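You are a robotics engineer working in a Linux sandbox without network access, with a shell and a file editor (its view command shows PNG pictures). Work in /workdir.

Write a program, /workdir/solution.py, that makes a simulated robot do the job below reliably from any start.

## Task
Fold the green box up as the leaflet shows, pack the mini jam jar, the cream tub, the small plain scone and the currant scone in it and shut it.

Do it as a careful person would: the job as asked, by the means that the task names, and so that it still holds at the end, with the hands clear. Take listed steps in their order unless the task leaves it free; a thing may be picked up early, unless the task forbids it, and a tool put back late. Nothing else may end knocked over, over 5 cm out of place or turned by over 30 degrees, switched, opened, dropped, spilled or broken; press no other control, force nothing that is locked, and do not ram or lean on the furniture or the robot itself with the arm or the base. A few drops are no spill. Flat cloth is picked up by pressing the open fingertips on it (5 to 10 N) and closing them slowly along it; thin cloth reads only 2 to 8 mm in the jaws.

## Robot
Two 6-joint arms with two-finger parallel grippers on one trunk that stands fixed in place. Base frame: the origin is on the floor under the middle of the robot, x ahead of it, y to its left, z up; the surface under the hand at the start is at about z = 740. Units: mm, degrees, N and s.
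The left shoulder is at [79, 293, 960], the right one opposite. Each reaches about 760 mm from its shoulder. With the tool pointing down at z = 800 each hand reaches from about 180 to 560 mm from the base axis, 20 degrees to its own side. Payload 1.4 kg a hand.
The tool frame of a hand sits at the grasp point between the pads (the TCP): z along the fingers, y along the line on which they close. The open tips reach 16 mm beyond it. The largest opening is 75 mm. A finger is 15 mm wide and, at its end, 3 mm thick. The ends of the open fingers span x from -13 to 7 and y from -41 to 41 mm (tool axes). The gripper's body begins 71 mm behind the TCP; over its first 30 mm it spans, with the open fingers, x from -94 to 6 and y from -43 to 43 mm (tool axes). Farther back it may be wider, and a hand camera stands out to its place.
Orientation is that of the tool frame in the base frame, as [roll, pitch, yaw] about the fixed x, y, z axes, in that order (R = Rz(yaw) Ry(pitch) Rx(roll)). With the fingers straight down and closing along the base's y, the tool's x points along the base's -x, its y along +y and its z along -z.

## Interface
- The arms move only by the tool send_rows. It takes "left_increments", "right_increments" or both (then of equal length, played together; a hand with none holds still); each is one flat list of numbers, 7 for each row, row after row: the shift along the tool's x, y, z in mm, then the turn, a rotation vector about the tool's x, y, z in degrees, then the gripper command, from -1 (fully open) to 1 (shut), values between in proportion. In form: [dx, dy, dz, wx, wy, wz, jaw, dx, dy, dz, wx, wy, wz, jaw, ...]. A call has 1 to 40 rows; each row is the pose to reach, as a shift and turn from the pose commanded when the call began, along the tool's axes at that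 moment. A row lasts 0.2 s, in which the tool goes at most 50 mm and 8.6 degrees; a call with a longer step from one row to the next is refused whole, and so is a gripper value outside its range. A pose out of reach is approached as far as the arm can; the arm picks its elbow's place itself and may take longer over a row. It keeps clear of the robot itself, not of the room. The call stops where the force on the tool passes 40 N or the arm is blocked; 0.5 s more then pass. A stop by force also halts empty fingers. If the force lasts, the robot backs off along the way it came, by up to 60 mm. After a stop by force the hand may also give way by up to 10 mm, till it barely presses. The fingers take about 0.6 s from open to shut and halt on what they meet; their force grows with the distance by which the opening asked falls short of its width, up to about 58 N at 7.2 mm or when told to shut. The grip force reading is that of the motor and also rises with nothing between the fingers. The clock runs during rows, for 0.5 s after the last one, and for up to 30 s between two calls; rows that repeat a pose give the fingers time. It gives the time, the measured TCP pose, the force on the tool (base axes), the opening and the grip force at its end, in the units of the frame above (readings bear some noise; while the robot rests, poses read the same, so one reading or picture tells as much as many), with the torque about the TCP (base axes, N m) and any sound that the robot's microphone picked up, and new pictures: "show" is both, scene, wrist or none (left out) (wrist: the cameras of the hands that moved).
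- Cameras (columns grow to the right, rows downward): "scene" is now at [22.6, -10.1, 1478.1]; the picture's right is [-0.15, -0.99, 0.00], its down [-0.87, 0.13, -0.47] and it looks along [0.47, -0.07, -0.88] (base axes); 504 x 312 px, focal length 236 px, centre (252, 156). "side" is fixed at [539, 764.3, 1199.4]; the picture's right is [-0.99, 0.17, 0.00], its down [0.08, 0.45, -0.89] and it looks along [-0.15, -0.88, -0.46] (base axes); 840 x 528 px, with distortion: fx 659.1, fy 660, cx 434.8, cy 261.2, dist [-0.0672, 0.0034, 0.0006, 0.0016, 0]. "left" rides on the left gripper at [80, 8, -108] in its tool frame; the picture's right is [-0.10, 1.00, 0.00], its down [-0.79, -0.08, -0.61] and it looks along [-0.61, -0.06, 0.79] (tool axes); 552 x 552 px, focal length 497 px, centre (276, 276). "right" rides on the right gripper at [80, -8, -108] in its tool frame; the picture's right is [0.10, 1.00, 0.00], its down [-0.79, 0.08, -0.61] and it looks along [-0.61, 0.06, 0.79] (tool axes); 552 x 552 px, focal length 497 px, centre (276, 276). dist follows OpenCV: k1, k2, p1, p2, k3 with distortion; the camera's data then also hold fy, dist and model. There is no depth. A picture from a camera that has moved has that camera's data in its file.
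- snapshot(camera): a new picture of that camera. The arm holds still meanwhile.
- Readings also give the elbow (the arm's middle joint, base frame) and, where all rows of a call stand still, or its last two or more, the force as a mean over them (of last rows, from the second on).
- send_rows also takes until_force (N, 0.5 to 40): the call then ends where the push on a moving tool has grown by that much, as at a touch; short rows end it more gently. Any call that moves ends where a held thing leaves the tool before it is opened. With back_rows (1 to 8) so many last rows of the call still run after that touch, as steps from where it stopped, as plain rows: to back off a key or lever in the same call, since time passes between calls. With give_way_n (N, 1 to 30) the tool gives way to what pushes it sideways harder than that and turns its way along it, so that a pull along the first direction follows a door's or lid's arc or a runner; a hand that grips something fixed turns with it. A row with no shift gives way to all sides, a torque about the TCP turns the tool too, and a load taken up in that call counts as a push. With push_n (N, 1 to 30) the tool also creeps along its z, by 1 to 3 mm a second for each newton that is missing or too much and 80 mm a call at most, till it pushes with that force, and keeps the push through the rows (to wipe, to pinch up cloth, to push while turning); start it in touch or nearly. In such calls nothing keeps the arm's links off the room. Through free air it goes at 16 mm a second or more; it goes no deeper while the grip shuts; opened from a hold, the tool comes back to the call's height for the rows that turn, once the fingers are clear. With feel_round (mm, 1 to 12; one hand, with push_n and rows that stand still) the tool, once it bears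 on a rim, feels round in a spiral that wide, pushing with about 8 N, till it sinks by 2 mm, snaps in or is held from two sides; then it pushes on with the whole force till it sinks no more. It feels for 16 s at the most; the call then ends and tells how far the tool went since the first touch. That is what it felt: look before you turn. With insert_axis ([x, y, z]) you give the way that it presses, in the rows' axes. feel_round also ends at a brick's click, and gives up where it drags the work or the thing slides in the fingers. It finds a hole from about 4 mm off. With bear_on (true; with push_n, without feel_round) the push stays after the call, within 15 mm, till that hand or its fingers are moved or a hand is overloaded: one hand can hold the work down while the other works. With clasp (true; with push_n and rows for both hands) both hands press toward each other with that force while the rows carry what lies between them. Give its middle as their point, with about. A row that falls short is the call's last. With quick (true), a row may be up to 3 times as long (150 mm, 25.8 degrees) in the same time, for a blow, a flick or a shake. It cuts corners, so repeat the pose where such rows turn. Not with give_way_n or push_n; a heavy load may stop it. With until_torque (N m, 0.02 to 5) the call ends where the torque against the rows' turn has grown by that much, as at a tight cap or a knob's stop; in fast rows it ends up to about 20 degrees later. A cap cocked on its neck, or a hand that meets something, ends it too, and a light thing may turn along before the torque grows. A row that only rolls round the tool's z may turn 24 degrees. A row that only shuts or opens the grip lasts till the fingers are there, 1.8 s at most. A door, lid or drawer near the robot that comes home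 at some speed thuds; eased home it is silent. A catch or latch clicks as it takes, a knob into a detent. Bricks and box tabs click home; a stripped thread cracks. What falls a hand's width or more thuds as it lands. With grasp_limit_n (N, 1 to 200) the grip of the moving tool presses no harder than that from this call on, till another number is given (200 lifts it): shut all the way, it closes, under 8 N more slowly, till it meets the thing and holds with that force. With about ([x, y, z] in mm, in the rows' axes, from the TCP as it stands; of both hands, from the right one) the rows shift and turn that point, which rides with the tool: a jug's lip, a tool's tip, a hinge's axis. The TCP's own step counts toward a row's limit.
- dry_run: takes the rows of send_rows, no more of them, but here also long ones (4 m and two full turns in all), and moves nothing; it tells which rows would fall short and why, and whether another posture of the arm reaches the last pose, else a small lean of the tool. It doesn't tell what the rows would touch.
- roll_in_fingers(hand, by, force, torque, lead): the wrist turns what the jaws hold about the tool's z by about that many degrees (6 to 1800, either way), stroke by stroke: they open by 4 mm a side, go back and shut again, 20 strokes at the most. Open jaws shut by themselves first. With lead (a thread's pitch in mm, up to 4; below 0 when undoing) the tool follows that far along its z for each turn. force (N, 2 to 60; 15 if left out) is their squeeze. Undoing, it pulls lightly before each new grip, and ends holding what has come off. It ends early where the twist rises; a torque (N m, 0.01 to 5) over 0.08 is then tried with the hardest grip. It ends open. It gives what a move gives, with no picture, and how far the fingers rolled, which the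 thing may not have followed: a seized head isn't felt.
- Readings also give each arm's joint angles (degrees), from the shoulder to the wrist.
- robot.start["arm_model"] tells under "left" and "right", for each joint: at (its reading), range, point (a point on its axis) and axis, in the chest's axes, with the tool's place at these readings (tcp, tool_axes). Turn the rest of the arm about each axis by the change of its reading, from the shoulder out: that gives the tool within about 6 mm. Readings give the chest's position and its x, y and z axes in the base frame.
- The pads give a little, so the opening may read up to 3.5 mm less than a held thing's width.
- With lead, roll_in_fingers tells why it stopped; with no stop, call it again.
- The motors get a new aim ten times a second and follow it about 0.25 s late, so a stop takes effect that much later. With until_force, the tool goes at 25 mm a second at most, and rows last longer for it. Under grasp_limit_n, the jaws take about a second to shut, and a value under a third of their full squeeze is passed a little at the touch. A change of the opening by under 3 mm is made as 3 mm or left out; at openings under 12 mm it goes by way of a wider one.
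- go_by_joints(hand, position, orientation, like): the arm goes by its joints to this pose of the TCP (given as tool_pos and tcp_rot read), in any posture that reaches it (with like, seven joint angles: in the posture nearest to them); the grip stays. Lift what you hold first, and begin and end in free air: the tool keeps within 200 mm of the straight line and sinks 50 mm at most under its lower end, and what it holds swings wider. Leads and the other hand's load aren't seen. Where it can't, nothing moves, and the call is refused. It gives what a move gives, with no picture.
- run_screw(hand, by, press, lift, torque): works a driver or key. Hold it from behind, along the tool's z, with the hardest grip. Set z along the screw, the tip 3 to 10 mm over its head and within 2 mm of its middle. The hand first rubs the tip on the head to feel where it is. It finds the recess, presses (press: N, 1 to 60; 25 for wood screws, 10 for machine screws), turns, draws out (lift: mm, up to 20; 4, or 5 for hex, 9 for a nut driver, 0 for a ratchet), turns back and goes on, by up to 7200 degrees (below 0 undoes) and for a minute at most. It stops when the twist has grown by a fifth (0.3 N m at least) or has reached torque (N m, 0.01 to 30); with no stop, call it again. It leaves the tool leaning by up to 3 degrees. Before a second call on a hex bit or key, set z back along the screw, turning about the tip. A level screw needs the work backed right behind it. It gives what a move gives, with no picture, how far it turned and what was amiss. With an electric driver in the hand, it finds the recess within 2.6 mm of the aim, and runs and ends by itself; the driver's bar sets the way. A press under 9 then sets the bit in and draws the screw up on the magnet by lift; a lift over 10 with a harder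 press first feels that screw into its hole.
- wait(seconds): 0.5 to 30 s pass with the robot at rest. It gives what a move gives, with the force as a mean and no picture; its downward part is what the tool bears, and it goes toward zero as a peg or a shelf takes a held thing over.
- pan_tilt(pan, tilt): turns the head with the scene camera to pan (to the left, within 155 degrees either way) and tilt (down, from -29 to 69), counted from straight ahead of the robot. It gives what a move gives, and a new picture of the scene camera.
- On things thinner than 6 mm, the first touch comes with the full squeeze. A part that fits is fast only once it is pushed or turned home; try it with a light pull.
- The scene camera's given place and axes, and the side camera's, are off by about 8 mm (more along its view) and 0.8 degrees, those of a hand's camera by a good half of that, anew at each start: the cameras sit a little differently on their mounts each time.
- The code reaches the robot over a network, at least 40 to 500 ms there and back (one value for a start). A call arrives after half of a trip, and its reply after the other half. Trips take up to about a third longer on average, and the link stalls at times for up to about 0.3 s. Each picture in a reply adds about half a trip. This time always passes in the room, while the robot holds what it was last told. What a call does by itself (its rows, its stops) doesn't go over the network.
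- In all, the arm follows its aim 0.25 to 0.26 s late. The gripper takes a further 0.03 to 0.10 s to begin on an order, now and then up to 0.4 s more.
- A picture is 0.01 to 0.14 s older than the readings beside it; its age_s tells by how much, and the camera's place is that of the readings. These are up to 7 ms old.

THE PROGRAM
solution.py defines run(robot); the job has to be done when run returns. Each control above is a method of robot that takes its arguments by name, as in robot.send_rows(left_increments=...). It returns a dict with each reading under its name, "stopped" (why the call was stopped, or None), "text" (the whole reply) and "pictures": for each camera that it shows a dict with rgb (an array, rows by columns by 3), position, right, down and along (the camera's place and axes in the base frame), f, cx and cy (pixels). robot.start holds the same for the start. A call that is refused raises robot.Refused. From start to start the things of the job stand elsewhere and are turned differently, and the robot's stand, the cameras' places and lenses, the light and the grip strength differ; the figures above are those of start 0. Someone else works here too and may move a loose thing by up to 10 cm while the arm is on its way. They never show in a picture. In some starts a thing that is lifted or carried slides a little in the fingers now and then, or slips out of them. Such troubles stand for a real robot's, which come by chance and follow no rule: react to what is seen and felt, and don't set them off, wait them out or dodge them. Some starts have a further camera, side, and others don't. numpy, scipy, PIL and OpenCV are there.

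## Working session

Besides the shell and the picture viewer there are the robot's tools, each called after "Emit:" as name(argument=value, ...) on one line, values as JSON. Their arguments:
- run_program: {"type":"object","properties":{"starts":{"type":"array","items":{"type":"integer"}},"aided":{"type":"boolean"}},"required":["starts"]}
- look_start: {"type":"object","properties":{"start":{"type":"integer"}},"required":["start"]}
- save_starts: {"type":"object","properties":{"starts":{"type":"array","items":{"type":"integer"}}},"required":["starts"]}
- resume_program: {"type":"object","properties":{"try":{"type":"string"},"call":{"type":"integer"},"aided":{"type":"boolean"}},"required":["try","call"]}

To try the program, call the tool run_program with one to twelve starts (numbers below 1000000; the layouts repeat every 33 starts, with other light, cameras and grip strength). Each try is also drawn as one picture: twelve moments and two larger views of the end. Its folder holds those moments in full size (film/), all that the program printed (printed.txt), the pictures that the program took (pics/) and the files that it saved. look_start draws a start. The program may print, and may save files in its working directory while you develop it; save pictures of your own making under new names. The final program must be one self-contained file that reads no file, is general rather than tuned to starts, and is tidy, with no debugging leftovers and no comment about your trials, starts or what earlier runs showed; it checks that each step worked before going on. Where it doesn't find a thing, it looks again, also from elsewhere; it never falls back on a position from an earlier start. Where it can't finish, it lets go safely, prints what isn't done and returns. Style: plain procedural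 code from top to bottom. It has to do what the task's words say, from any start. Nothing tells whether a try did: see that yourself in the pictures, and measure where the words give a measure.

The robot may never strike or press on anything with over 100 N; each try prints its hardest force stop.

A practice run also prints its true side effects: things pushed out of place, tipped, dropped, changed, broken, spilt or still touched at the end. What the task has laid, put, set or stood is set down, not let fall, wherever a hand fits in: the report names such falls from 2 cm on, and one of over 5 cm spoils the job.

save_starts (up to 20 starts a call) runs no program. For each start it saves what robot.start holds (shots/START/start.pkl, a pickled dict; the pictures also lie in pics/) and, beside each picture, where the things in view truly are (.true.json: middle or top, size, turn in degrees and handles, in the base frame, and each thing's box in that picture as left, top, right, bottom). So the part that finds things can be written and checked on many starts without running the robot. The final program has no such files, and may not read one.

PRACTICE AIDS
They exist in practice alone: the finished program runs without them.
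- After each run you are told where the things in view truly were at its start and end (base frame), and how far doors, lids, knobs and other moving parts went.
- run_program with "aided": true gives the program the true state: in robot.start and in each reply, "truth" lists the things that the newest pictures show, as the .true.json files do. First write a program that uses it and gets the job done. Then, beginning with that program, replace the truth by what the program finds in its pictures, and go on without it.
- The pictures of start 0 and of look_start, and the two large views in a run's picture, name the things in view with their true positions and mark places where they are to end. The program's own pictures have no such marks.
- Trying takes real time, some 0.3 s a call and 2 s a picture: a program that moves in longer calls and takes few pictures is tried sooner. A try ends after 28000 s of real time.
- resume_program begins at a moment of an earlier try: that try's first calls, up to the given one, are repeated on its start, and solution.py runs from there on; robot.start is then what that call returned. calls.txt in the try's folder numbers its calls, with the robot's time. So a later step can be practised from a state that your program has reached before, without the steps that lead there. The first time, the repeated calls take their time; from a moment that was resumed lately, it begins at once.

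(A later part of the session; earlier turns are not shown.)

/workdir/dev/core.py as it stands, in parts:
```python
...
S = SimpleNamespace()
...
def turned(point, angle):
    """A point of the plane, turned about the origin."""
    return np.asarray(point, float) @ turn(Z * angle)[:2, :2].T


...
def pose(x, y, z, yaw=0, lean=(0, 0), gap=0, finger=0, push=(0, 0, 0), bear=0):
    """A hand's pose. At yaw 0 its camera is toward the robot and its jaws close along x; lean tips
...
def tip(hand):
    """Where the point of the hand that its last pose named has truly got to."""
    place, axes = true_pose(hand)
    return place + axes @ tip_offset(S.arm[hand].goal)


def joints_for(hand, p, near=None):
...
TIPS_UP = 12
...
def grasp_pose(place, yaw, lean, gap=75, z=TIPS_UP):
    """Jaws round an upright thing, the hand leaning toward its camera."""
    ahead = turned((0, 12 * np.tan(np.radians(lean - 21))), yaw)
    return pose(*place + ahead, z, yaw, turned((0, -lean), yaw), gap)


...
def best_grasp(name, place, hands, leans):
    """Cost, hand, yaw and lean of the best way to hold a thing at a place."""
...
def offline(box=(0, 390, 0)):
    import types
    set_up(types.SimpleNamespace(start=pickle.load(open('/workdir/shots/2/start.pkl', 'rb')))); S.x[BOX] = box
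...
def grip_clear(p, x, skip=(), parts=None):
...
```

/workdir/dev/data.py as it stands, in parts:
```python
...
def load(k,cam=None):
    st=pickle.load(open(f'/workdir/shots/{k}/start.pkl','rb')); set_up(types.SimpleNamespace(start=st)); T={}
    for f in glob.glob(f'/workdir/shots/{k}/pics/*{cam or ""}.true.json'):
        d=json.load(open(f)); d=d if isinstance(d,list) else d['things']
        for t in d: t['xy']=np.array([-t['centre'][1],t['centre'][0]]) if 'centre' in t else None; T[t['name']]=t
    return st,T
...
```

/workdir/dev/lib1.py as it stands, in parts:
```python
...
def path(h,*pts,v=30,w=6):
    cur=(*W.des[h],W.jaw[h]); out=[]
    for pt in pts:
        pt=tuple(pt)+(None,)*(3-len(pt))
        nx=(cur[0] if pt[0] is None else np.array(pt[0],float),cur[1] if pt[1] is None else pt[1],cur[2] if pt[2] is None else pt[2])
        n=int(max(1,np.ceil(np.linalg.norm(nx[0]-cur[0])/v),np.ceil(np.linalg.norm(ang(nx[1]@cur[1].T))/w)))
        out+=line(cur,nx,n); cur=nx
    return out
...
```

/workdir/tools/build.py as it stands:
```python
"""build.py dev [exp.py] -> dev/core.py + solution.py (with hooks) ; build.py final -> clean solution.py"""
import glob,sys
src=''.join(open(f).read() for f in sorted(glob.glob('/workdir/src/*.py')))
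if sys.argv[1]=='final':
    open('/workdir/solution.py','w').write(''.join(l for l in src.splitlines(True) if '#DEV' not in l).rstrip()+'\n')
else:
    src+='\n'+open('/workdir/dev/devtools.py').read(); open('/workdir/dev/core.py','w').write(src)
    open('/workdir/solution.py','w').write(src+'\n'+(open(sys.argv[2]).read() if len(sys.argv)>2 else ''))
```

```bash
cd /workdir; cat src/h_shut.py; cat dev/sim.py
```

```text
# ---------------------------------------------------------------- packing

# The places in the box, back row first, and the leans with which a hand gets down to each row.
BACK_LEANS, FRONT_LEANS = (44, 47), (19, 24, 28)
SLOTS_IN_BOX = (((-42, 24), BACK_LEANS), ((18, 24), BACK_LEANS), ((44, -22), FRONT_LEANS), ((-16, -22), FRONT_LEANS))


def pack_next(slot, leans):
    """Put the handiest of the things that are still out at a place in the box. Returns its name."""
    waiting = [name for name in THINGS if name not in S.packed]
    find_things(waiting)
    costs = {name: [best_grasp(name, S.things[name], HANDS, row)[0] for row in (leans, FRONT_LEANS)] for name in waiting}
    name = min(waiting, key=lambda n: 2 * costs[n][0] - min(costs[n][1], 15))
    held = pick(name, HANDS, leans) if costs[name][0] < 20 else None
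    if held is None:
        park(name, np.linalg.norm(TABLE - S.x[BOX][:2], axis=2) < 250)
        return None
    hand, lean = held
    side = np.sign(to_box(tip(hand))[0])
    beside, over, p = (grasp_pose(place, 0, lean, z=z) for place, z in (
        ((side * 235, -25), 98), ((slot[0], min(slot[1], -5)), 98), (slot, TIPS_UP + CARD + 1)))
    over[4] = p[4] = -8 * np.round(slot[0] / 45)
    beside, over, p = on_box(beside), on_box(over), on_box(p)
    carry(hand, name, beside)
    bring(hand, beside, over)
    if set_down(hand, name, changed(p, z=58), p):
        move(hand, changed(over, gap=here(hand)[6]), changed(beside, z=140), step=25)
    return name


def filled(slot):
    """Whether the head camera sees something other than green card at a place in the box."""
    rest()
    shot = take("scene")
    study([shot])
    points = [on_box(pose(slot[0] + x, slot[1] + y, 33))[:3] for x in range(-12, 13, 4) for y in range(-8, 13, 4)]
    log("filled", np.mean(sample(shot.green, project(shot, np.array(points))) < 0.11))  #DEV
    return np.mean(sample(shot.green, project(shot, np.array(points))) < 0.11) > 0.5


def pack():
    rest()
    glance()
    for slot, leans in SLOTS_IN_BOX:
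        for _ in range(6):
            name = pack_next(slot, leans)
            if filled(slot) and name:
                break
        else:
            raise Failed("the things could not be put in the box")
        S.things[name] = on_box(pose(*slot, 0))[:2]
        S.packed.append(name)
        save(f"packed{len(S.packed)}")  #DEV


# ---------------------------------------------------------------- wings, tuck flap and lid

def tuck_grip(hand, lid, tuck, gap=0, force=0):
    """The jaws on the tuck flap, pushing toward the lid's crease."""
    s, angles = SIDE[hand], {"lid": lid, "tuck": tuck}
    p = astride(angles, "tuck", (s * 55, TUCK_Y + 32), 90 - s * 60, -s, gap)
    way = on_panel(angles, "lid", (s * 55, LID_Y))[0] - p[:3]
    return changed(p, push=way / np.linalg.norm(way) * force)


def hold_tuck(hand):
    for _ in range(3):
        p = tuck_grip(hand, crease("lid"), crease("tuck"), 50)
        away = -tool_pose(p)[1][:, 2]
        travel(hand, changed(p, 75 * away), 150)
        move(hand, p, step=25)
        set_jaws(hand, 0)
        state(hand, "tuck")  #DEV
        if grips_card(hand):
            move(hand, tuck_grip(hand, -1, 0, 0, 5), step=10)
            expect_crease("lid", -1, 1.5)
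            expect_crease("tuck", 0, 2)
            return
        leave_tuck(hand)
        glance(("lid", -20, 30))
    raise Failed("the lid could not be gripped")


def leave_tuck(hand, gap=40):
    p = changed(here(hand), gap=gap)
    move(hand, changed(here(hand)), p, p, changed(p, -75 * tool_pose(p)[1][:, 2]), step=20)


def fold_wing(hand):
    """Get behind a wing and press it flat on the lid, so that it stays turned in."""
    s, name = SIDE[hand], hand + " wing"

    def at(angle, force=0):
        heading, tilt = (np.interp(angle, (0, 90, 172), v) for v in ((7, -20, -68), (54, 54, 48)))
        return touch({name: angle}, name, (s * (WING_X + 43), LID_Y + 62), -5, s * 85,
                     (s * tilt * cos(heading), tilt * sin(heading)), force)

    for _ in range(3):
        start = min(crease(name), 60) - 14
        travel(hand, changed(at(start), box_shift(s * 55, -30, 10)), 140)
        move(hand, changed(at(start), box_shift(s * 35, 0, 0)), at(start), step=25)
        move(hand, *[at(a, np.interp(a - start, (0, 35, 70, 190), (0, 1, 1.8, 2.6))) for a in np.arange(start + 20, 165, 20)],
             at(172, 2.6), at(172, 2.6), step=14)
        peek("flat", "scene+" + hand)  #DEV
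        move(hand, at(150, 1), at(120), at(85), changed(at(85), box_shift(s * 50, -30, 20)), step=20)
        expect_crease(name, 97, 2)
        inspect(hand, (name, 0, 110))
        if crease(name) > 88:
            return
    raise Failed(f"the {name} does not stay in")


def fold_wings():
    """One hand holds the lid up by its tuck flap while the other folds a wing. Last, bend the flap."""
    hold_tuck("right")
    fold_wing("left")
    hold_tuck("left")
    leave_tuck("right")
    fold_wing("right")
    move("left", *[tuck_grip("left", lid, tuck, 0, 5) for lid, tuck in ((-3, 15), (-5, 45), (-6, 70), (-6, 86))], step=12)
    peek("bent", "scene+right")  #DEV
    move("left", tuck_grip("left", -4, 64, 0, 2), tuck_grip("left", -2, 46), step=12)
    leave_tuck("left", 30)
    expect_crease("lid", -2, 4)
    expect_crease("tuck", 40, 4)
    inspect("left", ("lid", -15, 20), ("tuck", 0, 70))


def press_side(hand):
    """Hold the box down by the top of a side wall."""
    s = SIDE[hand]
    p = on_box(pose(s * 99.5, -22, 68, 0, (s * 27, -5)))
    travel(hand, changed(p, z=80), 130)
    move(hand, p, changed(p, push=-8 * Z), changed(p, push=-18 * Z), step=8)


def crush_tuck(hand):
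    """Push the tuck flap's edge toward the lid's crease, which bends the flap and not the lid."""
    def at(lid, tuck, force=0, short=0):
        angles = {"lid": lid, "tuck": tuck}
        edge = on_panel(angles, "tuck", (0, 307.8), -1.5)[0]
        way = on_panel(angles, "lid", (0, LID_Y))[0] - edge
        way /= np.linalg.norm(way)
        p = on_box(pose(0, 0, 0, 0, (SIDE[hand] * 22, -max(lid + tuck - 128, 0)), bear=15))
        return changed(p, edge - p[:3] - tool_pose(p)[1] @ (-21.4, 0, -15.4) - way * short, push=way * force)

    lid, tuck = crease("lid"), crease("tuck")
    travel(hand, changed(at(lid + 5, tuck, short=15), box_shift(90, -60, -10)), 150)
    move(hand, changed(at(lid + 5, tuck, short=15), box_shift(0, -30, 0)), at(lid + 3, tuck, short=8), at(lid + 3, tuck), step=25)
    for stage in ((17, tuck + 6, 1.5), (24, max(tuck + 12, 70), 2.2), (24, 95, 2.5), (24, 117, 3.5), (24, 117, 5)):
        move(hand, at(*stage), step=10)
        peek(stage, "scene+" + hand)  #DEV
    move(hand, at(22, 100, 1), at(17, 62), at(17, 55, short=15), changed(at(17, 55, short=15), box_shift(30, -45, 0)), step=15)
    expect_crease("lid", 0, 5)
    expect_crease("tuck", 57, 3)
    inspect(hand, ("lid", -15, 30), ("tuck", 30, 80))


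def cage_pose(hand, lid, tuck, effort=0, slack=0):
    """One fingertip on the tuck flap, with the push that holds both creases; the other over the lid."""
    s, angles = SIDE[hand], {"lid": lid, "tuck": tuck}
    lean = s * np.interp(lid, (0, 50), (32, 12)), -np.interp(lid, (0, 66), (8, 30))
    p = touch(angles, "tuck", (s * 35, TUCK_Y + 34), -1.5, s * 90, lean, 0, 0, -s)
    place, axes = on_panel(angles, "lid", (0, 200), -1.5)
    gap = (place - p[:3]) @ axes[:, 2] / (-s * tool_pose(p)[1][:, 1] @ axes[:, 2]) + slack
    levers = [np.cross(axes[:, 0], p[:3] - on_panel(angles, name, (0, y))[0])
              for name, y in (("lid", LID_Y), ("tuck", TUCK_Y))]
    moments = 56 + 0.8 * lid - 45 * sin(lid), 1.9 * min(20 + tuck - crease("tuck"), 28 + 0.4 * tuck)
    return changed(p, gap=np.clip(gap, 0, 75), push=effort * np.linalg.pinv(levers) @ moments)


def lid_pose(hand, angle, lean, force=0, gap=75):
    """The fingertip that is farther from the robot on the lid."""
    s = SIDE[hand]
    return touch({"lid": angle}, "lid", (s * 35, LID_Y + 82), -1.5, s * 90, (s * 12, -lean), force, gap, s)


def enter_tuck(hand):
    """Steer the tuck flap in behind the front wall, and take the lid over with the other finger."""
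    s, lid, tuck = SIDE[hand], crease("lid"), crease("tuck")
    p = changed(cage_pose(hand, lid, tuck), gap=55)
    travel(hand, changed(p, box_shift(s * 60, -110, 0), z=238), 238)
    move(hand, changed(p, z=238), p, step=15)
    lids = np.linspace(max(lid, 0), 72, 16)[1:]
    steer(hand, [cage_pose(hand, a, np.interp(k, (-1, 1, 4, 9, 12, 14), (tuck, 80, 100, 111, 111, 106)), 1, max(12 - 3 * k, 0))
                 for k, a in enumerate(lids)])
    save("entered")  #DEV
    p = here(hand)
    p[:3], p[7] = p[:3] + tool_pose(p)[1][:, 1] * p[7] * p[6], -p[7]
    S.arm[hand].goal = p
    move(hand, lid_pose(hand, 73, 10, 2, p[6] + 4), step=5)
    state(hand, "over"); peek("", "scene+" + hand)  #DEV
    expect_crease("lid", 77, 3)


def press_lid(hand):
    for angle, force in ((crease("lid"), 2), (85, 3), (90, 4), (90, 9)):
        move(hand, lid_pose(hand, angle, 8, force), step=5)
        state(hand, angle); peek("", "scene+" + hand)  #DEV
    let_go(hand, 75, (SIDE[hand] * 40, -20, 100))


def lift_lid(hand):
    """Raise the lid again with a finger under the tuck flap's edge."""
    def at(lid, below=0, force=0):
        edge, axes = on_panel({"lid": lid}, "tuck", (SIDE[hand] * 30, 307.8))
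        p = on_box(pose(0, 0, 0, SIDE[hand] * 90, (SIDE[hand] * 12, -42)))
        way = on_panel({"lid": lid}, "lid", (0, 0))[1][:, 2]
        return changed(p, edge - p[:3] + 20 * tool_pose(p)[1][:, 2] - (7 + below) * Z, push=-way * force)

    lid = crease("lid")
    travel(hand, changed(at(lid, 12), box_shift(40, -32, 0)), 170)
    move(hand, at(lid, 12), step=15)
    move(hand, *[at(a, 0, 1) for a in np.linspace(lid, -14, 7)], step=12)
    peek("lifted", "scene+" + hand)  #DEV
    move(hand, at(5), at(15, 10), changed(at(15, 10), box_shift(40, -50, 0)), step=15)
    expect_crease("lid", 2, 5)
    inspect(hand, ("lid", -15, 60), ("tuck", 30, 90))


def close_lid():
    """The left hand holds the box while the right one shuts it."""
    for _ in range(5):
        press_side("left")
        if crease("lid") > 64:
            travel("right", lid_pose("right", crease("lid") - 12, 8), 170)
        else:
            if crease("lid") > 15:
                lift_lid("right")
            if crease("tuck") < 52:
                crush_tuck("right")
            save("tuck")  #DEV
            enter_tuck("right")
        press_lid("right")
        if lid_is_shut():
            return
    raise Failed("the lid does not stay shut")


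def lid_is_shut():
    let_go("left", 0, (-20, 0, 90))
    rest("left")
    expect_crease("lid", 90, 2)
    expect_crease("tuck", 66, 2)
    inspect("right", ("lid", 9, 92), ("tuck", 36, 110))
    return crease("lid") > 86


def shut():
    fold_wings()
    save("wings")  #DEV
    close_lid()
    rest()


# ---------------------------------------------------------------- the job

def withdraw(hand):
    """Put back what a hand carries, let go and get clear."""
    if S.held and S.held[0] == hand:
        _, name, p = S.held
        carry(hand, name, p)
        set_down(hand, name, p)
    p = changed(here(hand), gap=max(here(hand)[6], 35))
    move(hand, changed(here(hand)), p, p, p, eased(hand, changed(p, z=max(p[2], 170))), step=20, grasp_limit_n=200)
    rest(hand)


def run(robot):
    set_up(robot)
    steps = {"laid out": get_ready, "folded": fold_box, "packed": pack, "shut": shut}
    try:
        for name, step in list(steps.items()):
            step()
            del steps[name]
            save(name.replace(" ", "_"))  #DEV
    except (Failed, robot.Refused) as trouble:
        print(f"Not done: the box is not {', '.join(steps)}. Reason: {trouble}.")
        note_failure()  #DEV
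        for hand in HANDS:
            try:
                withdraw(hand)
            except (Failed, robot.Refused):
                print(f"The {hand} hand could not get clear.")
"""kinematic stand-in: sim.py [ready|all] layouts... ; oracle vision, checks clearances of every row"""
import sys; sys.path.insert(0,'/workdir/dev')
import pickle,types,traceback,os,time
os.environ['OMP_NUM_THREADS']=os.environ['OPENBLAS_NUM_THREADS']='1'
import numpy as np, core as C, world
from core import *
L=pickle.load(open('/workdir/dev/layouts.pkl','rb'))
EYE=np.array([10,22,738.]); W=types.SimpleNamespace(); VERB=os.environ.get('V')
SKIP={'where','bend','plan_rows','move','move_both','<dictcomp>','<listcomp>','<genexpr>','plan','flag','check','nearest_joints','note_bend','<lambda>'}
def where():
    f=[f.name for f in traceback.extract_stack() if f.name not in SKIP]; return '/'.join(f[-2:])
def flag(kind,v,extra=''):
    k=(kind,where())
    if k not in W.flags or v<W.flags[k][0]: W.flags[k]=(round(v),extra)
def call(name,**kw):
    S.calls+=1; W.rows+=len(kw.get('left_increments',kw.get('right_increments',[])))//7
    for h in HANDS:
        g=S.arm[h].goal[6]
        if g<1:
            near=[n for n,p in W.things.items() if np.linalg.norm(p-S.arm[h].goal[:2])<20 and S.arm[h].goal[2]<25]
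            if near and W.gap[h]>50: W.held[h]=near[0]
        else: W.held[h]=None
        if W.held[h]: W.things[W.held[h]]=S.arm[h].goal[:2].copy()
        W.gap[h]=g; S.reply[h+'_finger_gap']=45 if W.held[h] else max(g,2)
    S.reply['heard']='click'
    return dict(stopped=None,text='',pictures={'scene':None})
_plan=C.plan_rows
def plan(hand,poses,step,spin):
    rows=_plan(hand,poses,step,spin); o=OTHER[hand]; so=body_spheres(o,S.arm[o].joints,S.arm[o].goal[6]); w=where()
    both=w.endswith(('rest','drag')); cloud=panel_cloud(S.x)[::3] if w.endswith(('travel','rest','bring')) and crease('back')>5 else None
    for r in rows[::2]+rows[-1:]:
        p=r[1]; sp=body_spheres(hand,r[2],45 if W.held[hand] else p[6]); at=p[:6].round().tolist()
        if W.held[hand]: sp=np.r_[[[*p[:2],p[2]+9,24]],sp]
        v=platform_room(sp)
        if v<8: flag('platform',v,at)
        v=clear_arms(sp,so)
        if v<10 and not both: flag('arms',v,at)
        for n,(lo,hi) in W.boxes.items():
            v=(np.linalg.norm(np.maximum(np.maximum(lo-sp[:,:3],sp[:,:3]-hi),0),axis=1)-sp[:,3]).min()
            if v<(15 if n=='wall' else 6): flag(n.split()[0],v,(n,at))
        for n,q in W.things.items():
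            if n==W.held[hand] or np.linalg.norm(q-p[:2])<30 and ('pick' in w or 'set_' in w or 'pack_next' in w): continue
            v=(np.hypot(np.maximum(np.linalg.norm(sp[:,:2]-q,axis=1)-25,0),np.maximum(sp[:,2]-42,0))-sp[:,3]).min()
            if v<3 and n not in S.packed: flag('thing',v,(n,q.round().tolist(),at))
        if cloud is not None and np.linalg.norm(p[:3]-poses[-1][:3])>25 and np.linalg.norm(p[:3]-S.arm[hand].goal[:3])>25:
            v=(np.linalg.norm(sp[:-7,None,:3]-cloud,axis=2)-sp[:-7,3:]).min()
            if v<3: flag('card',v,(to_box(p[:3]).round().tolist()))
    return rows
def bend(h,p,miss):
    b=np.linalg.norm(miss[3:6])/0.3
    if b>2 and not where().endswith(('travel','rest')) or b>25: flag('bend',-b,(h,p[:6].round().tolist()))
def plan_view(shot,places,z):
    w=world.wood(W.stand,EYE,places); return types.SimpleNamespace(wood=w,seen=np.ones_like(w),card=np.zeros_like(w))
def take(*a,**k): return types.SimpleNamespace(eye=EYE)
def locate_blank(): C.rest(); W.box[2]=wrap(W.box[2]); S.x[BOX]=W.box; return take()
def find_things(names): C.rest(); S.things.update({n:W.things[n]+W.rng.normal(0,3,2) for n in names})
_drag=C.drag
def drag(goal):
    _drag(goal); new=W.box+(goal-S.x[BOX])*W.rng.uniform(0.7,1.2)+W.rng.normal(0,1,3)*(3,3,1); W.drags+=1
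    for t in np.linspace(0,1,5):
        b=W.box+(new-W.box)*t; pts=turned(OUTLINE,b[2])+b[:2]
        for n,q in W.things.items():
            v=np.linalg.norm(pts-q,axis=1).min()-25
            if v<3: flag('blank-thing',v,n)
        for n,(lo,hi) in W.boxes.items():
            v=np.linalg.norm(np.maximum(np.maximum(lo[:2]-pts,pts-hi[:2]),0),axis=1).min()
            if v<5 and t>0 and lo[2]==0: flag('blank-'+n.split()[0],v,b.round().tolist())

    W.box=new
_park=C.park
def park(name,barred): W.parks+=1; _park(name,barred)
def study(shots,scans=()):
    if crease('right back ear')==10: S.x[CREASE['right back ear']]=11
def log(*a):
    if VERB: print(*a)
    if a[0]=='site': W.site=a[1]
C.__dict__.update(call=call,plan_rows=plan,note_bend=bend,plan_view=plan_view,take=take,locate_blank=locate_blank,find_things=find_things,drag=drag,park=park,study=study,log=log,
    look=lambda *c:True,spot_closely=lambda h,n,*a:W.things[n].copy(),tip=lambda h:S.arm[h].goal[:3],state=lambda *a:0,peek=lambda *a:0,save=lambda n:0,note_move=lambda p:0,note_room=lambda *a:0,compare=lambda *a:0,
    filled=lambda slot:(C.rest(),True)[1],note_failure=lambda:0)
def start(k,seed=0):
    st=dict(pickle.load(open(f'/workdir/shots/{k%33}/start.pkl','rb'))); set_up(types.SimpleNamespace(start=st)); l=L[k%33]; W.rng=np.random.default_rng(k*100+seed)
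    for h in HANDS: S.x[ARM[h]:ARM[h]+6]=W.rng.normal(0,1,6)*(.3,.3,.3,1.3,1.5,2.5)+(0,0,0,-2.5,0,0)
    W.stand,W.box,W.things=l['stand'],l['box'].astype(float),{n:p.astype(float) for n,p in l['things'].items()}
    W.boxes={n:(np.array(a),np.array(b)) for n,(a,b) in world.boxes(W.stand).items()}; W.flags={}; W.held=dict.fromkeys(HANDS); W.gap=dict.fromkeys(HANDS,75); W.drags=W.parks=W.rows=0; W.site=None
def show(k,err=''):
    print(k,'site',W.site,'drags',W.drags,'parks',W.parks,'rows',W.rows,'calls',S.calls,err)
    for (kind,w),(v,e) in W.flags.items(): print('   ',kind,w,v,str(e).replace('.0',''))
def one(k,mode):
    start(k); err=''
    try:
        C.get_ready()
        if mode=='all': C.fold_box(); C.pack(); C.shut()
    except Failed as e: err=f'FAILED {e} '+'/'.join(f.name for f in traceback.extract_tb(sys.exc_info()[2])[1:] if f.name not in SKIP)
    if VERB: print({n:p.round() for n,p in W.things.items()})
    show(k,err); sys.stdout.flush()
if __name__=='__main__':
    import multiprocessing as M
    ks=[int(a) for a in sys.argv[2:]] or range(33)
    with M.Pool(2) as P: P.starmap(one,[(k,sys.argv[1]) for k in ks],1)
```

```bash
cd /workdir; cat dev/world.py; cat tools/x.sh tools/lg.sh tools/ll.sh; cat dev/devtools.py
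```

```text
"""layouts from the saved starts: obstacles by the gingerbread stand's place"""
import sys; sys.path.insert(0,'/workdir/dev')
import numpy as np
ITEMS={'cane':(86,-100,31,8,84),'fence':(2,-100,75,7,53),'fir':(48,-50,60,7,94),'fir2':(-48,-50,60,7,83),'chimney':(83,0,36,28,67),'side':(-31,0,128,7,81),'roof':(0,50,136,7,108),'gable':(0,100,136,7,142),'rack':(0,0,210,240,22)}
def boxes(s):
    x,y=s; B={'rack '+n:((x+a-w/2,y+b-d/2,0),(x+a+w/2,y+b+d/2,h)) for n,(a,b,w,d,h) in ITEMS.items()}
    x0,y0=35+1.29*(x+620),592+1.35*(y-399)
    for i in range(6): B[f'leaflet {i}']=((x0,y0+30*i,0),(x0+430,y0+200,22+43*i))
    B['leaflet r']=((x0+220,y0-25,0),(x0+440,y0+30,30))
    B.update({'gleaf':((x-420,y+190,0),(x+30,y+330,290)),'board':((x-420,y-200,0),(x-160,y+80,20)),'wall':((x+1160,-500,-500),(x+2000,1500,1500))})
    return B
def wood(s,eye,P):
    x,y=s; ok=(P[...,0]<x+1145)&(P[...,1]>y-250)&(P[...,1]<y+400)
    d=np.dstack([P,np.zeros(P.shape[:2])])-eye
    for n,(lo,hi) in boxes(s).items():
        a,b=(np.array(lo)-eye)/d,(np.array(hi)-eye)/d
        t0,t1=np.minimum(a,b).max(-1),np.maximum(a,b).min(-1); ok&=~((t0<=t1)&(t0<1.001)&(t1>0))
    return ok
#!/bin/bash
# x.sh [exp.py] : build dev solution (src + dev hooks + optional experiment that redefines run)
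cd /workdir; python3 tools/build.py dev $1
#!/bin/bash
d=$(ls -dt /workdir/runs/*/ | head -1); echo $d; cut -c1-240 $d/log.txt | sed 's/  */ /g; s/\[ /[/g; s/ \]/]/g; s/\.0,/,/g' | awk '/TRUTH/{sub(/^#[0-9]+ /,""); sub(/TRUTH/,""); printf " |%s", $0; next}{printf "\n%s",$0}' | grep . | tail -n ${1:-200}; tail -4 $d/printed.txt
/workdir/tools/lg.sh ${1:-200} | sed 's/ [lr]\(Ou\|To\|In\|FrEa\|BaEa\)=[0-9?/]*//g; s/array//g; s/np.float64//g; s/ \(Fr\|Ba\)=\(8[89]\|9[01]\)?\?//g' | grep -v 'spotted\|close \|SAVED p'
# development hooks, appended to the build
import pickle, os
np.set_printoptions(suppress=True, linewidth=220, precision=1)
LOG = open('log.txt', 'a') if 'runs' in os.getcwd() else None
TRUTH = {}
SHOW = [False]
def log(*a): print(f'#{getattr(S, "calls", 0)}', *a, file=LOG, flush=True)
def note_truth(r):
    extra = [k for k in r if not k.startswith(('left', 'right', 'chest', 'head')) and k not in ('clock', 'stopped', 'text', 'pictures', 'truth', 'taken', 'arm_model', 'stops so far')]
    if extra: log('EXTRA', {k: r[k] for k in extra})
    for l in r.get('text', '').split('\n'):
        if any(w in l for w in ('sound', 'click', 'thud', 'heard', 'microphone')): log('TEXT', l[:200])
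    if r.get('truth') and r.get('pictures'):
        TRUTH.clear(); TRUTH.update({t['name']: t for t in r['truth']})
def short(n): return ''.join(w[0] if w in ('left', 'right') else w[:2].capitalize() for w in n.replace(' wall', '').replace('lid wing', 'wing').replace(' flap', '').split())
def truth(tag=''):
    b = TRUTH.get('green box')
    log(tag, 'TRUTH', ' '.join(f"{short(n[10:])}={t['now']:.0f}" for n, t in sorted(TRUTH.items()) if 'now' in t and abs(t['now']) > 0.7), b and (-b['centre'][1], b['centre'][0], b['centre'][2], b['yaw'] + 90, b['tilt']))
def estimate(tag=''):
    log(tag, 'EST', ' '.join(f"{short(n)}={crease(n):.0f}" for n in sorted(CREASE) if abs(crease(n)) > 0.7), S.x[BOX])
def state(h, tag=''):
    log(tag, h[0], 'tip', to_box(tip(h)), 'err', tip(h) - here(h)[:3], 'F', TABLE_AXES @ S.reply[h + '_force'], 'gap', S.reply[h + '_finger_gap'], S.reply.get('sound', ''))
def show_fit(shot, pixels, met, change, prior):
    if not SHOW[0]: return
    log('fit', shot.camera, f'{met.sum()}/{len(met)}', change[:9])
    im = shot.rgb[..., ::-1].copy(); im[shot.hidden > 0] //= 2
    for p, m in zip(pixels, met): cv2.circle(im, (int(p[0]), int(p[1])), 1, (0, 255, 255) if m else (0, 0, 255), -1)
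    os.makedirs('fit', exist_ok=True); cv2.imwrite(f'fit/{S.calls:03d}_{shot.camera}.jpg', im)
def save(name):
    pickle.dump({k: v for k, v in S.__dict__.items() if k not in ('robot', 'reply')}, open(name + '.pkl', 'wb')); log('SAVED', name)
def restore(robot, path):
    S.packed, S.held = [], None
    S.__dict__.update(pickle.load(open(path, 'rb'))); S.robot, S.reply = robot, robot.start
    if len(S.x) < SIZE: S.x = np.insert(S.x, 73, 0); S.cov = np.insert(np.insert(S.cov, 73, 0, 0), 73, 0, 1)
    for a in S.arm.values(): a.goal = np.r_[a.goal, np.zeros(12 - len(a.goal))]
def fold_state(**angles):
    x = S.x.copy()
    for k, v in angles.items():
        for n in CREASE:
            if n == k.replace('_', ' ') or n.endswith(' ' + k.replace('_', ' ')) and k not in ('front', 'back'): x[CREASE[n]] = v
    return x
_G = np.array([(a, b, 0) for a in np.arange(-240, 241, 5.) for b in np.arange(-127, 310, 5.)]); _K = panel_at(_G); _G, _K = np.r_[_G[_K >= 0], EDGE_POINT], np.r_[_K[_K >= 0], EDGE_PANEL]
def panel_cloud(x):
    R, t = panel_frames(x); return np.einsum('nij,nj->ni', R[_K], _G) + t[_K]
def spheres_at(h, p):
    j, m = joints_for(h, p); return body_spheres(h, j, p[6]), m
def clear_panels(sp, x, skip=(), ignore=0, at=None):
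    P = panel_cloud(x); k = np.array([not any(NAMES[i] == s for s in skip) for i in range(len(NAMES))])[_K]
    if ignore: sp = sp[np.linalg.norm(sp[:, :3] - at, axis=1) > ignore]
    d = np.linalg.norm(sp[:, None, :3] - P[k][None], axis=2) - sp[:, 3:] - 1.5; i = np.unravel_index(d.argmin(), d.shape)
    return round(d[i]), NAMES[_K[k][i[1]]]
def clear_arms(a, b): return round((np.linalg.norm(a[:, None, :3] - b[None, :, :3], axis=2) - a[:, None, 3] - b[None, :, 3]).min())
def offline(box=(0, 390, 0)):
    import types
    set_up(types.SimpleNamespace(start=pickle.load(open('/workdir/shots/2/start.pkl', 'rb')))); S.x[BOX] = box
def peek(tag='', cam='side'):
    seen = {}
    for c in cam.split('+'): call('snapshot', camera=c); seen.update(TRUTH)
    TRUTH.update(seen); truth(tag)

def note_move(plans):
    if LOG is None: return
    with open('moves.txt', 'a') as f:
        for h in plans:
            a = S.arm[h]; c = solve_joints(h, *a.command, a.joints)[0]
            print(SIDE[h], *np.r_[a.goal, a.joints, c, read_joints(h), a.way, S.reply[h + '_force']].round(3), file=f)
from scipy.spatial import ConvexHull
def _hull(v): return ConvexHull(np.array(v, float)).equations
def _box(x, y, z): return _hull([(a, b, c) for a in x for b in y for c in z])
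_FINGER = {'tip': _hull([(x, y, z) for z, xs, t in ((16, (-4, 7.5), 2.5), (-8, (-26, 7.5), 6.5)) for x in xs for y in (0, t)]),
           'finger': _hull([(x, y, z) for z, xs, t in ((-8, (-26, 7.5), 6.5), (-29, (-45, 7.5), 15)) for x in xs for y in (0, t)]),
           'root': _hull([(x, y, z) for z, xs, t in ((-29, (-45, 7.5), 15), (-50, (-93, 7.5), 23), (-66, (-93, 7.5), 23)) for x in xs for y in (0, t)])}
_BODY = {'plate': _box((-94, 7), (-43, 43), (-80, -66)), 'motor': _box((-70, -12), (-29, 29), (-200, -80)), 'strut': _box((-12, 75), (-12, 12), (-120, -104)), 'camera': _box((70, 104), (-24, 24), (-127, -88))}
def grip_clear(p, x, skip=(), parts=None):
    "least distances of the gripper's parts to panels and table: list of (distance, part, panel)"
    place, axes = tool_pose(p); keep = ~np.isin(_K, [NAMES.index(s) for s in skip]); L = (panel_cloud(x)[keep] - place) @ axes; K = _K[keep]; out = []
    F = np.c_[L[:, 0], abs(L[:, 1]) - p[6] / 2, L[:, 2]]
    for group, Q in ((_FINGER, F), (_BODY, L)):
        for name, eq in group.items():
            d = (Q @ eq[:, :3].T + eq[:, 3]).max(1) - 1.5
            for k in np.unique(K[d < 30]): out.append((round(d[K == k].min()), name, short(NAMES[k])))
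    for name, v in (('root', [(-93, s * (p[6] / 2 + 23), -50) for s in (-1, 1)]), ('plate', [(a, b, -66) for a in (-94, 7) for b in (-43, 43)]), ('camera', [(a, b, c) for a in (70, 104) for b in (-24, 24) for c in (-127, -88)])):
        out.append((round((place + np.array(v) @ axes.T)[:, 2].min()), name, 'table'))
    return sorted(out)
def platform_clear(sp):
    sp = sp[:-7]; d = np.c_[np.maximum(sp[:, 1] - np.where(sp[:, 2] > 60, 160, 140), 0), np.maximum(sp[:, 2] - 125, 0)]
    return round((np.linalg.norm(d, axis=1) - sp[:, 3]).min())
def report(h, p, x, tag='', other=None, under=6):
    sp, m = spheres_at(h, p); seen = {}
    for d, part, panel in grip_clear(p, x):
        if d < under: seen.setdefault((part, panel), d)
    print(tag, f'j{m:.0f} pl{platform_clear(sp)}', '' if other is None else f'arm{clear_arms(sp, other)}', ' '.join(f'{a}/{b}:{d}' for (a, b), d in seen.items()))

def cheat(h=None, off=(0, 0)):
    "set the estimate from the truth"
    peek('cheat', 'side+scene'); b = TRUTH['green box']; rock = b['tilt']
    S.x[BOX] = (-b['centre'][1] + off[0], b['centre'][0] - 61.5 * (1 - cos(rock)) + off[1], b['yaw'] + 90); S.x[CREASE['floor']] = rock
    for n, t in TRUTH.items():
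        k = n[10:].replace(' wall top', ' top').replace(' wall', '').replace('lid wing', 'wing').replace(' flap', '').replace('lid tuck', 'tuck')
        if 'now' in t and k in CREASE: S.x[CREASE[k]] = t['now']
        elif 'now' in t: log('UNKNOWN', n)

def true_name(n): return n[10:].replace(' wall top', ' top').replace(' wall', '').replace('lid wing', 'wing').replace(' flap', '').replace('lid tuck', 'tuck')
def compare(tag=''):
    "estimate against the truth of the newest picture"
    b = TRUTH.get('green box'); out = []; T = {true_name(n): t['now'] for n, t in TRUTH.items() if 'now' in t and n.startswith('green box')}
    if b: T['floor'] = b['tilt']; out.append(f"d{S.x[BOX] - (-b['centre'][1], b['centre'][0] - 61.5 * (1 - cos(b['tilt'])), b['yaw'] + 90)}")
    out += [f"{short(n)}={crease(n):.0f}" + (f"/{T[n]:.0f}" if n in T and abs(T[n] - crease(n)) > 1.5 else '' if n in T else '?') for n in NAMES if abs(crease(n)) > 1.5 or abs(T.get(n, 0)) > 1.5]
    log('CMP', tag, S.x[BOX], *out)
_KEPT = {}
def keep_truth(merge=False):
    if merge: TRUTH.update({k: v for k, v in _KEPT.items() if k not in TRUTH})
    _KEPT.clear(); _KEPT.update(TRUTH)
def peek(tag='', cam='scene'):
    if 'truth' not in S.robot.start: return
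    seen = {}
    for c in cam.split('+'): call('snapshot', camera=c); seen.update(TRUTH)
    TRUTH.update(seen); truth(tag)

def note_room(h, p):
    sp = spheres_at(h, p)[0]; a = platform_clear(sp); b = clear_arms(sp, spheres_at(OTHER[h], S.arm[OTHER[h]].goal)[0])
    if a < 12 or b < 10: log('TIGHT', h, 'platform', a, 'arms', b, p[:7])

def note_failure():
    import traceback
    log('FAILED', traceback.format_exc().splitlines()[-1], [f'{f.name}:{f.lineno}' for f in traceback.extract_tb(__import__('sys').exc_info()[2])]); save('failed')
_BEND = {}
def note_bend(h, p, miss):
    b = np.linalg.norm(miss[3:6]) / 0.3
    if b > 3 and b > _BEND.get(S.calls, 0) + 4: _BEND[S.calls] = b; log('BEND', h, round(b), p[:6])
```

```bash
cd /workdir; tools/x.sh; cat > /tmp/t.py <<'E'
import sys; sys.path.insert(0,'/workdir/dev')
import pickle,json,numpy as np
L=pickle.load(open('/workdir/dev/layouts.pkl','rb'))
for k in (7,17,20,29,18,19,27,30): print(k,L[k]['stand'],L[k]['box'],{n:p.round().tolist() for n,p in L[k]['things'].items()})
for k in (7,73):
    d=json.load(open(f'/workdir/shots/{k}/pics/000_scene.true.json')) 
    print(json.dumps(d)[:1500])
E
python3 /tmp/t.py; ls shots/7 shots/7/pics
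```

```text
7 (-520, 499) [-97. 416. -22.] {'jar': [298.0, 472.0], 'tub': [214.0, 471.0], 'first scone': [-254.0, 753.0], 'second scone': [-331.0, 519.0]}
17 (-570, 399) [-78. 363. -17.] {'jar': [260.0, 515.0], 'tub': [291.0, 320.0], 'first scone': [-379.0, 488.0], 'second scone': [-293.0, 559.0]}
20 (-570, 399) [-128.  299.    1.] {'jar': [304.0, 521.0], 'tub': [123.0, 485.0], 'first scone': [-321.0, 552.0], 'second scone': [-414.0, 481.0]}
29 (-620, 399) [-192.  471.   43.] {'jar': [271.0, 352.0], 'tub': [-62.0, 219.0], 'first scone': [-431.0, 273.0], 'second scone': [-449.0, 447.0]}
18 (-620, 499) [-86. 407.  23.] {'jar': [174.0, 585.0], 'tub': [253.0, 542.0], 'first scone': [-331.0, 693.0], 'second scone': [-429.0, 427.0]}
19 (-570, 549) [-12. 438.  38.] {'jar': [181.0, 612.0], 'tub': [316.0, 644.0], 'first scone': [-350.0, 704.0], 'second scone': [-318.0, 605.0]}
27 (-570, 499) [-23. 416.   9.] {'jar': [191.0, 575.0], 'tub': [281.0, 491.0], 'first scone': [-355.0, 697.0], 'second scone': [-260.0, 683.0]}
30 (-520, 499) [-76. 410. -33.] {'jar': [274.0, 512.0], 'tub': [213.0, 630.0], 'first scone': [-181.0, 700.0], 'second scone': [-355.0, 569.0]}
{"time_s": 0.0, "things": [{"name": "green box", "centre": [416.0, 97.0, 741.0], "size": [206.0, 123.0, 3.0], "yaw": -112.0, "tilt": 0, "foot_top_z": [740.0, 743.0], "box": [220, 168, 282, 218]}, {"name": "mini jam jar", "centre": [472.0, -298.0, 761.0], "size": [43.0, 43.0, 42.0], "yaw": 115.0, "tilt": 0, "foot_top_z": [740.0, 782.0], "box": [350, 185, 366, 200]}, {"name": "green box inside", "top": [420.0, 96.0, 743.0], "size": [162.0, 96.0], "yaw": -112.0}, {"name": "cream tub", "centre": [471.0, -214.0, 757.0], "size": [52.0, 52.0, 35.0], "yaw": 47.0, "tilt": 0, "foot_top_z": [740.0, 775.0], "box": [327, 181, 343, 197]},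 {"name": "small plain scone", "centre": [753.0, 254.0, 758.0], "size": [49.0, 49.0, 36.0], "yaw": -155.0, "tilt": 0, "foot_top_z": [740.0, 776.0], "box": [227, 117, 237, 128]}, {"name": "currant scone", "centre": [519.0, 331.0, 760.0], "size": [49.0, 49.0, 36.0], "yaw": -151.0, "tilt": 5, "foot_top_z": [739.0, 781.0], "box": [199, 155, 207, 165]}, {"name": "green box left front ear", "centre": [378.0, 251.0, 741.0], "handles": [[390.0, 270.0, 741.0]], "moves": "turns", "axis": [0.92, -0.38, 0.0], "pivot": [366.0, 226.0, 741.0], "now": -0.0, "shut_open": [90.0, 0.0], "box": [201, 184, 219, 203]}, {"name": "green box front wall", "centre": [329.0, 133.0, 741.0], "moves": "turns", "axis": [0.38, 0.92, 0.0], "pivot": [359.0, 121.0, 741.0], "now": 0.0, "shut_open": [90.0, 0.0], "box": [209, 190, 264, 233]}, {"name": "green box left outer wall", "centre": [468.
{"time_s": 0.0, "things": [{"name": "green box", "centre": [416.0, 97.0, 741.0], "size": [206.0, 123.0, 3.0], "yaw": -112.0, "tilt": 0, "foot_top_z": [740.0, 743.0], "box": [178, 151, 246, 197]}, {"name": "mini jam jar", "centre": [472.0, -298.0, 761.0], "size": [43.0, 43.0, 42.0], "yaw": 115.0, "tilt": 0, "foot_top_z": [740.0, 782.0], "box": [314, 141, 328, 157]}, {"name": "green box inside", "top": [420.0, 96.0, 743.0], "size": [162.0, 96.0], "yaw": -112.0}, {"name": "cream tub", "centre": [471.0, -214.0, 757.0], "size": [52.0, 52.0, 35.0], "yaw": 47.0, "tilt": 0, "foot_top_z": [740.0, 775.0], "box": [298, 145, 306, 159]}, {"name": "small plain scone", "centre": [753.0, 254.0, 758.0], "size": [49.0, 49.0, 36.0], "yaw": -155.0, "tilt": 0, "foot_top_z": [740.0, 776.0], "box": [168, 95, 181, 108]}, {"name": "currant scone", "centre": [519.0, 331.0, 760.0], "size": [49.0, 49.0, 36.0], "yaw": -151.0, "tilt": 5, "foot_top_z":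 [739.0, 781.0]}, {"name": "green box right inner wall", "centre": [336.0, -95.0, 741.0], "handles": [[327.0, -118.0, 741.0]], "moves": "turns", "axis": [-0.92, 0.38, 0.0], "pivot": [349.0, -65.0, 741.0], "now": 0.0, "shut_open": [90.0, 0.0], "box": [256, 172, 283, 208]}, {"name": "green box right wall top", "centre": [350.0, -62.0, 741.0], "moves": "turns", "axis": [-0.92, 0.38, 0.0], "pivot": [351.0, -59.0, 741.0], "now": 0.0, "shut_open": [90.0, 0.0], "box": [254, 172, 265, 203]}, {"name": "green box right outer wall", "centre": [364.0, -29.0, 741.0], "mov
shots/7:
pics
start.pkl

shots/7/pics:
000_left.json
000_left.png
000_left.true.json
000_right.json
000_right.png
000_right.true.json
000_scene.json
000_scene.png
000_scene.true.json
000_side.json
000_side.png
000_side.true.json
```

```bash
cd /workdir; cat > /tmp/t.py <<'E'
import sys; sys.path.insert(0,'/workdir/dev')
from core import *
import core as C
offline()
S.arm['left'].limits[2,0]=14
place=np.array([-254,753.]); h='left'
out=place-S.arm[h].links[0][:2]; hd=np.degrees(np.arctan2(-out[0],out[1])); print(out,hd)
for lean in (42,47,50,52,55):
  for z in (12,20,58,62,100):
    for back in (0,8):
      p=grasp_pose(place-out/np.linalg.norm(out)*back,hd,lean,z=z); j,m=joints_for(h,p); print(lean,z,back,j.round(0),round(m),end=' | ')
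    print([g for g in grip_clear(p,S.x) if g[2]=='table'][:1])
E
python3 /tmp/t.py
```

```text
[ 46.1 692.9] -3.8063911978639173
42 12 0 [ 4. 91. 10. 37. 90. -0.] -99 | 42 12 8 [ 4. 90. 10. 37. 90. -0.] -99 | [(21, 'camera', 'table')]
42 20 0 [ 4. 90. 10. 38. 90. -0.] -99 | 42 20 8 [ 4. 90. 10. 38. 90. -0.] -99 | [(29, 'camera', 'table')]
42 58 0 [ 4. 86. 10. 42. 90. -0.] -99 | 42 58 8 [ 4. 86. 10. 42. 90. -0.] -99 | [(67, 'camera', 'table')]
42 62 0 [ 4. 85. 10. 42. 90. -0.] -99 | 42 62 8 [ 4. 85. 10. 42. 90. -0.] -99 | [(71, 'camera', 'table')]
42 100 0 [ 4. 81. 10. 46. 90. -0.] -99 | 42 100 8 [ 4. 81. 10. 46. 90. -0.] -99 | [(109, 'camera', 'table')]
47 12 0 [ 4. 88. 17. 27. 90. -0.] -99 | 47 12 8 [ 4. 89. 17. 28. 90. -0.] 3 | [(8, 'camera', 'table')]
47 20 0 [ 4. 99. -5. 39. 90. -0.] -99 | 47 20 8 [ 4. 88. 16. 29. 90. -0.] 2 | [(16, 'camera', 'table')]
47 58 0 [ 4. 87. 10. 36. 90. -0.] -99 | 47 58 8 [ 4. 82. 20. 31. 90. -0.] -99 | [(54, 'camera', 'table')]
47 62 0 [ 4. 86. 10. 37. 90. -0.] -99 | 47 62 8 [ 4. 81. 21. 31. 90. -0.] -99 | [(58, 'camera', 'table')]
47 100 0 [ 4. 82. 10. 40. 90. -0.] -99 | 47 100 8 [ 4. 85.  3. 44. 90. -0.] -99 | [(96, 'camera', 'table')]
50 12 0 [ 4. 86. 24. 20. 90. -0.] 10 | 50 12 8 [ 4. 80. 36. 14. 90. -0.] 22 | [(1, 'camera', 'table')]
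50 20 0 [ 4. 85. 24. 21. 90. -0.] 10 | 50 20 8 [ 4. 79. 36. 15. 90. -0.] 22 | [(9, 'camera', 'table')]
50 58 0 [ 4. 83. 19. 28. 90. -0.] 5 | 50 58 8 [ 4. 76. 35. 20. 90. -0.] 21 | [(47, 'camera', 'table')]
50 62 0 [ 4. 84. 17. 29. 90. -0.] 3 | 50 62 8 [ 4. 75. 34. 21. 90. -0.] 20 | [(51, 'camera', 'table')]
50 100 0 [ 4. 81. 14. 35. 90. -0.] -99 | 50 100 8 [ 4. 74. 28. 28. 90. -0.] 14 | [(89, 'camera', 'table')]
52 12 0 [ 4. 82. 34. 12. 90. -0.] 20 | 52 12 8 [ 4. 78. 42.  8. 90. -0.] 28 | [(-4, 'camera', 'table')]
52 20 0 [ 4. 81. 34. 13. 90. -0.] 20 | 52 20 8 [ 4. 77. 43.  9. 90. -0.] 29 | [(4, 'camera', 'table')]
52 58 0 [ 4. 77. 33. 18. 90. -0.] 19 | 52 58 8 [ 4. 73. 42. 14. 90. -0.] 28 | [(42, 'camera', 'table')]
52 62 0 [ 4. 77. 33. 19. 90. -0.] 19 | 52 62 8 [ 4. 72. 41. 14. 90. -0.] 27 | [(46, 'camera', 'table')]
52 100 0 [ 4. 76. 26. 26. 90. -0.] 12 | 52 100 8 [ 4. 70. 37. 21. 90. -0.] 23 | [(84, 'camera', 'table')]
55 12 0 [ 4. 78. 43.  4. 90. -0.] 29 | 55 12 8 [ 4. 75. 49.  0. 90. -0.] 35 | [(-12, 'camera', 'table')]
55 20 0 [ 4. 77. 43.  4. 90. -0.] 29 | 55 20 8 [ 4. 74. 50.  1. 90. -0.] 36 | [(-4, 'camera', 'table')]
55 58 0 [ 4. 73. 43.  9. 90. -0.] 29 | 55 58 8 [ 4. 70. 49.  6. 90. -0.] 35 | [(34, 'camera', 'table')]
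55 62 0 [ 4. 73. 43.  9. 90. -0.] 29 | 55 62 8 [ 4. 70. 49.  6. 90. -0.] 35 | [(38, 'camera', 'table')]
55 100 0 [ 4. 70. 40. 15. 90. -0.] 26 | 55 100 8 [ 4. 66. 47. 12. 90. -0.] 33 | [(76, 'camera', 'table')]
```

```bash
cd /workdir; cat > /tmp/e.py <<'E'
import sys; sys.path.insert(0,'tools'); from sub import sub
sub('f','''def grasp_pose(place, yaw, lean, gap=75, z=TIPS_UP):
    """Jaws round an upright thing, the hand leaning toward its camera."""
    ahead = turned((0, 12 * np.tan(np.radians(lean - 21))), yaw)
    return pose(*place + ahead, z, yaw, turned((0, -lean), yaw), gap)
''','''def grasp_pose(place, yaw, lean, gap=75, z=TIPS_UP):
    """Jaws round an upright thing, the hand leaning toward its camera, which stays off the table."""
    ahead = turned((0, np.interp(lean, (0, 21, 47, 51), (-4.6, 0, 5.8, 1))), yaw)
    return pose(*place + ahead, z + 2.2 * max(lean - 47, 0), yaw, turned((0, -lean), yaw), gap)
''')
sub('f','if tip(hand)[2] < TIPS_UP + 8:','if tip(hand)[2] < p[2] + 8:')
sub('f','''        grasps = [best_grasp(name, S.things[name], [hand], [lean]) for hand in HANDS for lean in (5, 14, 22, 32, 42, 47)]
''','''        grasps = [best_grasp(name, S.things[name], [hand], [lean])
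                  for hand in HANDS for lean in (5, 14, 22, 32, 42, 47, 51)]
''')
sub('f','''abs(twist) / 20
                     + abs(lean - 22) / 15 + np.linalg.norm(out) / 200, hand''','''abs(twist) / 20
                     + abs(lean - 22) / 15 + 4 * max(lean - 47, 0) + np.linalg.norm(out) / 200, hand''')
sub('g','force, 42, 0, 12, off)','force, 42, 0, 28, off)')
E
python3 /tmp/e.py; tools/x.sh; time python3 dev/sim.py all 7 17 20 29 13 16
```

```text
7 site [  0. 400.   0.] drags 2 parks 4 rows 3004 calls 316 
17 site [-60. 400.   0.] drags 2 parks 4 rows 2958 calls 316 
    blank-leaflet bring_blank/drag 5 [-64, 387, -3]
    bend start_back_wall/draw_up_ear -6 ('right', [82, 498, 40, 1, -11, -0])
    arms fold_right/fold_front_ear 9 [-0, 336, 43, 15, 12, -8]
20 site [-65. 400.   0.] drags 3 parks 3 rows 3005 calls 311 
    bend start_back_wall/draw_up_ear -2 ('right', [100, 483, 60, -1, -11, 0])
29 site [-115.  395.    0.] drags 4 parks 4 rows 3300 calls 333 
    blank-leaflet bring_blank/drag 0 [-117, 396, -2]
    bend start_back_wall/draw_up_ear -9 ('right', [28, 481, 40, -2, -11, 0])
    bend fold_wings/fold_wing -4 ('left', [-294, 457, 133, -85, -54, 7])
    bend fold_wings/hold_tuck -6 ('left', [-222, 466, 248, -88, -60, 2])
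    bend close_lid/crush_tuck -7 ('right', [-123, 398, 229, 0, 22, 0])
16 site [ 90. 400.   0.] drags 1 parks 2 rows 2860 calls 298 
    bend start_back_wall/let_go -3 ('left', [66, 428, 63, 1, -15, 8])
    bend fold_front_wall/let_go -6 ('left', [66, 428, 122, 1, -15, 8])
    arms fold_left/fold_front_ear 9 [32, 336, 43, -15, -12, -8]
    bend fold_wings/hold_tuck -3 ('right', [196, 462, 248, 88, 60, 2])
    bend fold_wings/leave_tuck -6 ('right', [211, 466, 256, 88, 60, 2])
    bend fold_wings/fold_wing -3 ('right', [268, 457, 133, 85, 54, 7])
13 site [ -5. 400.   0.] drags 2 parks 4 rows 3012 calls 316 
    blank-leaflet bring_blank/drag 0 [6, 329, -15]
real	1m18.947s
user	2m30.706s
sys	0m2.666s
```

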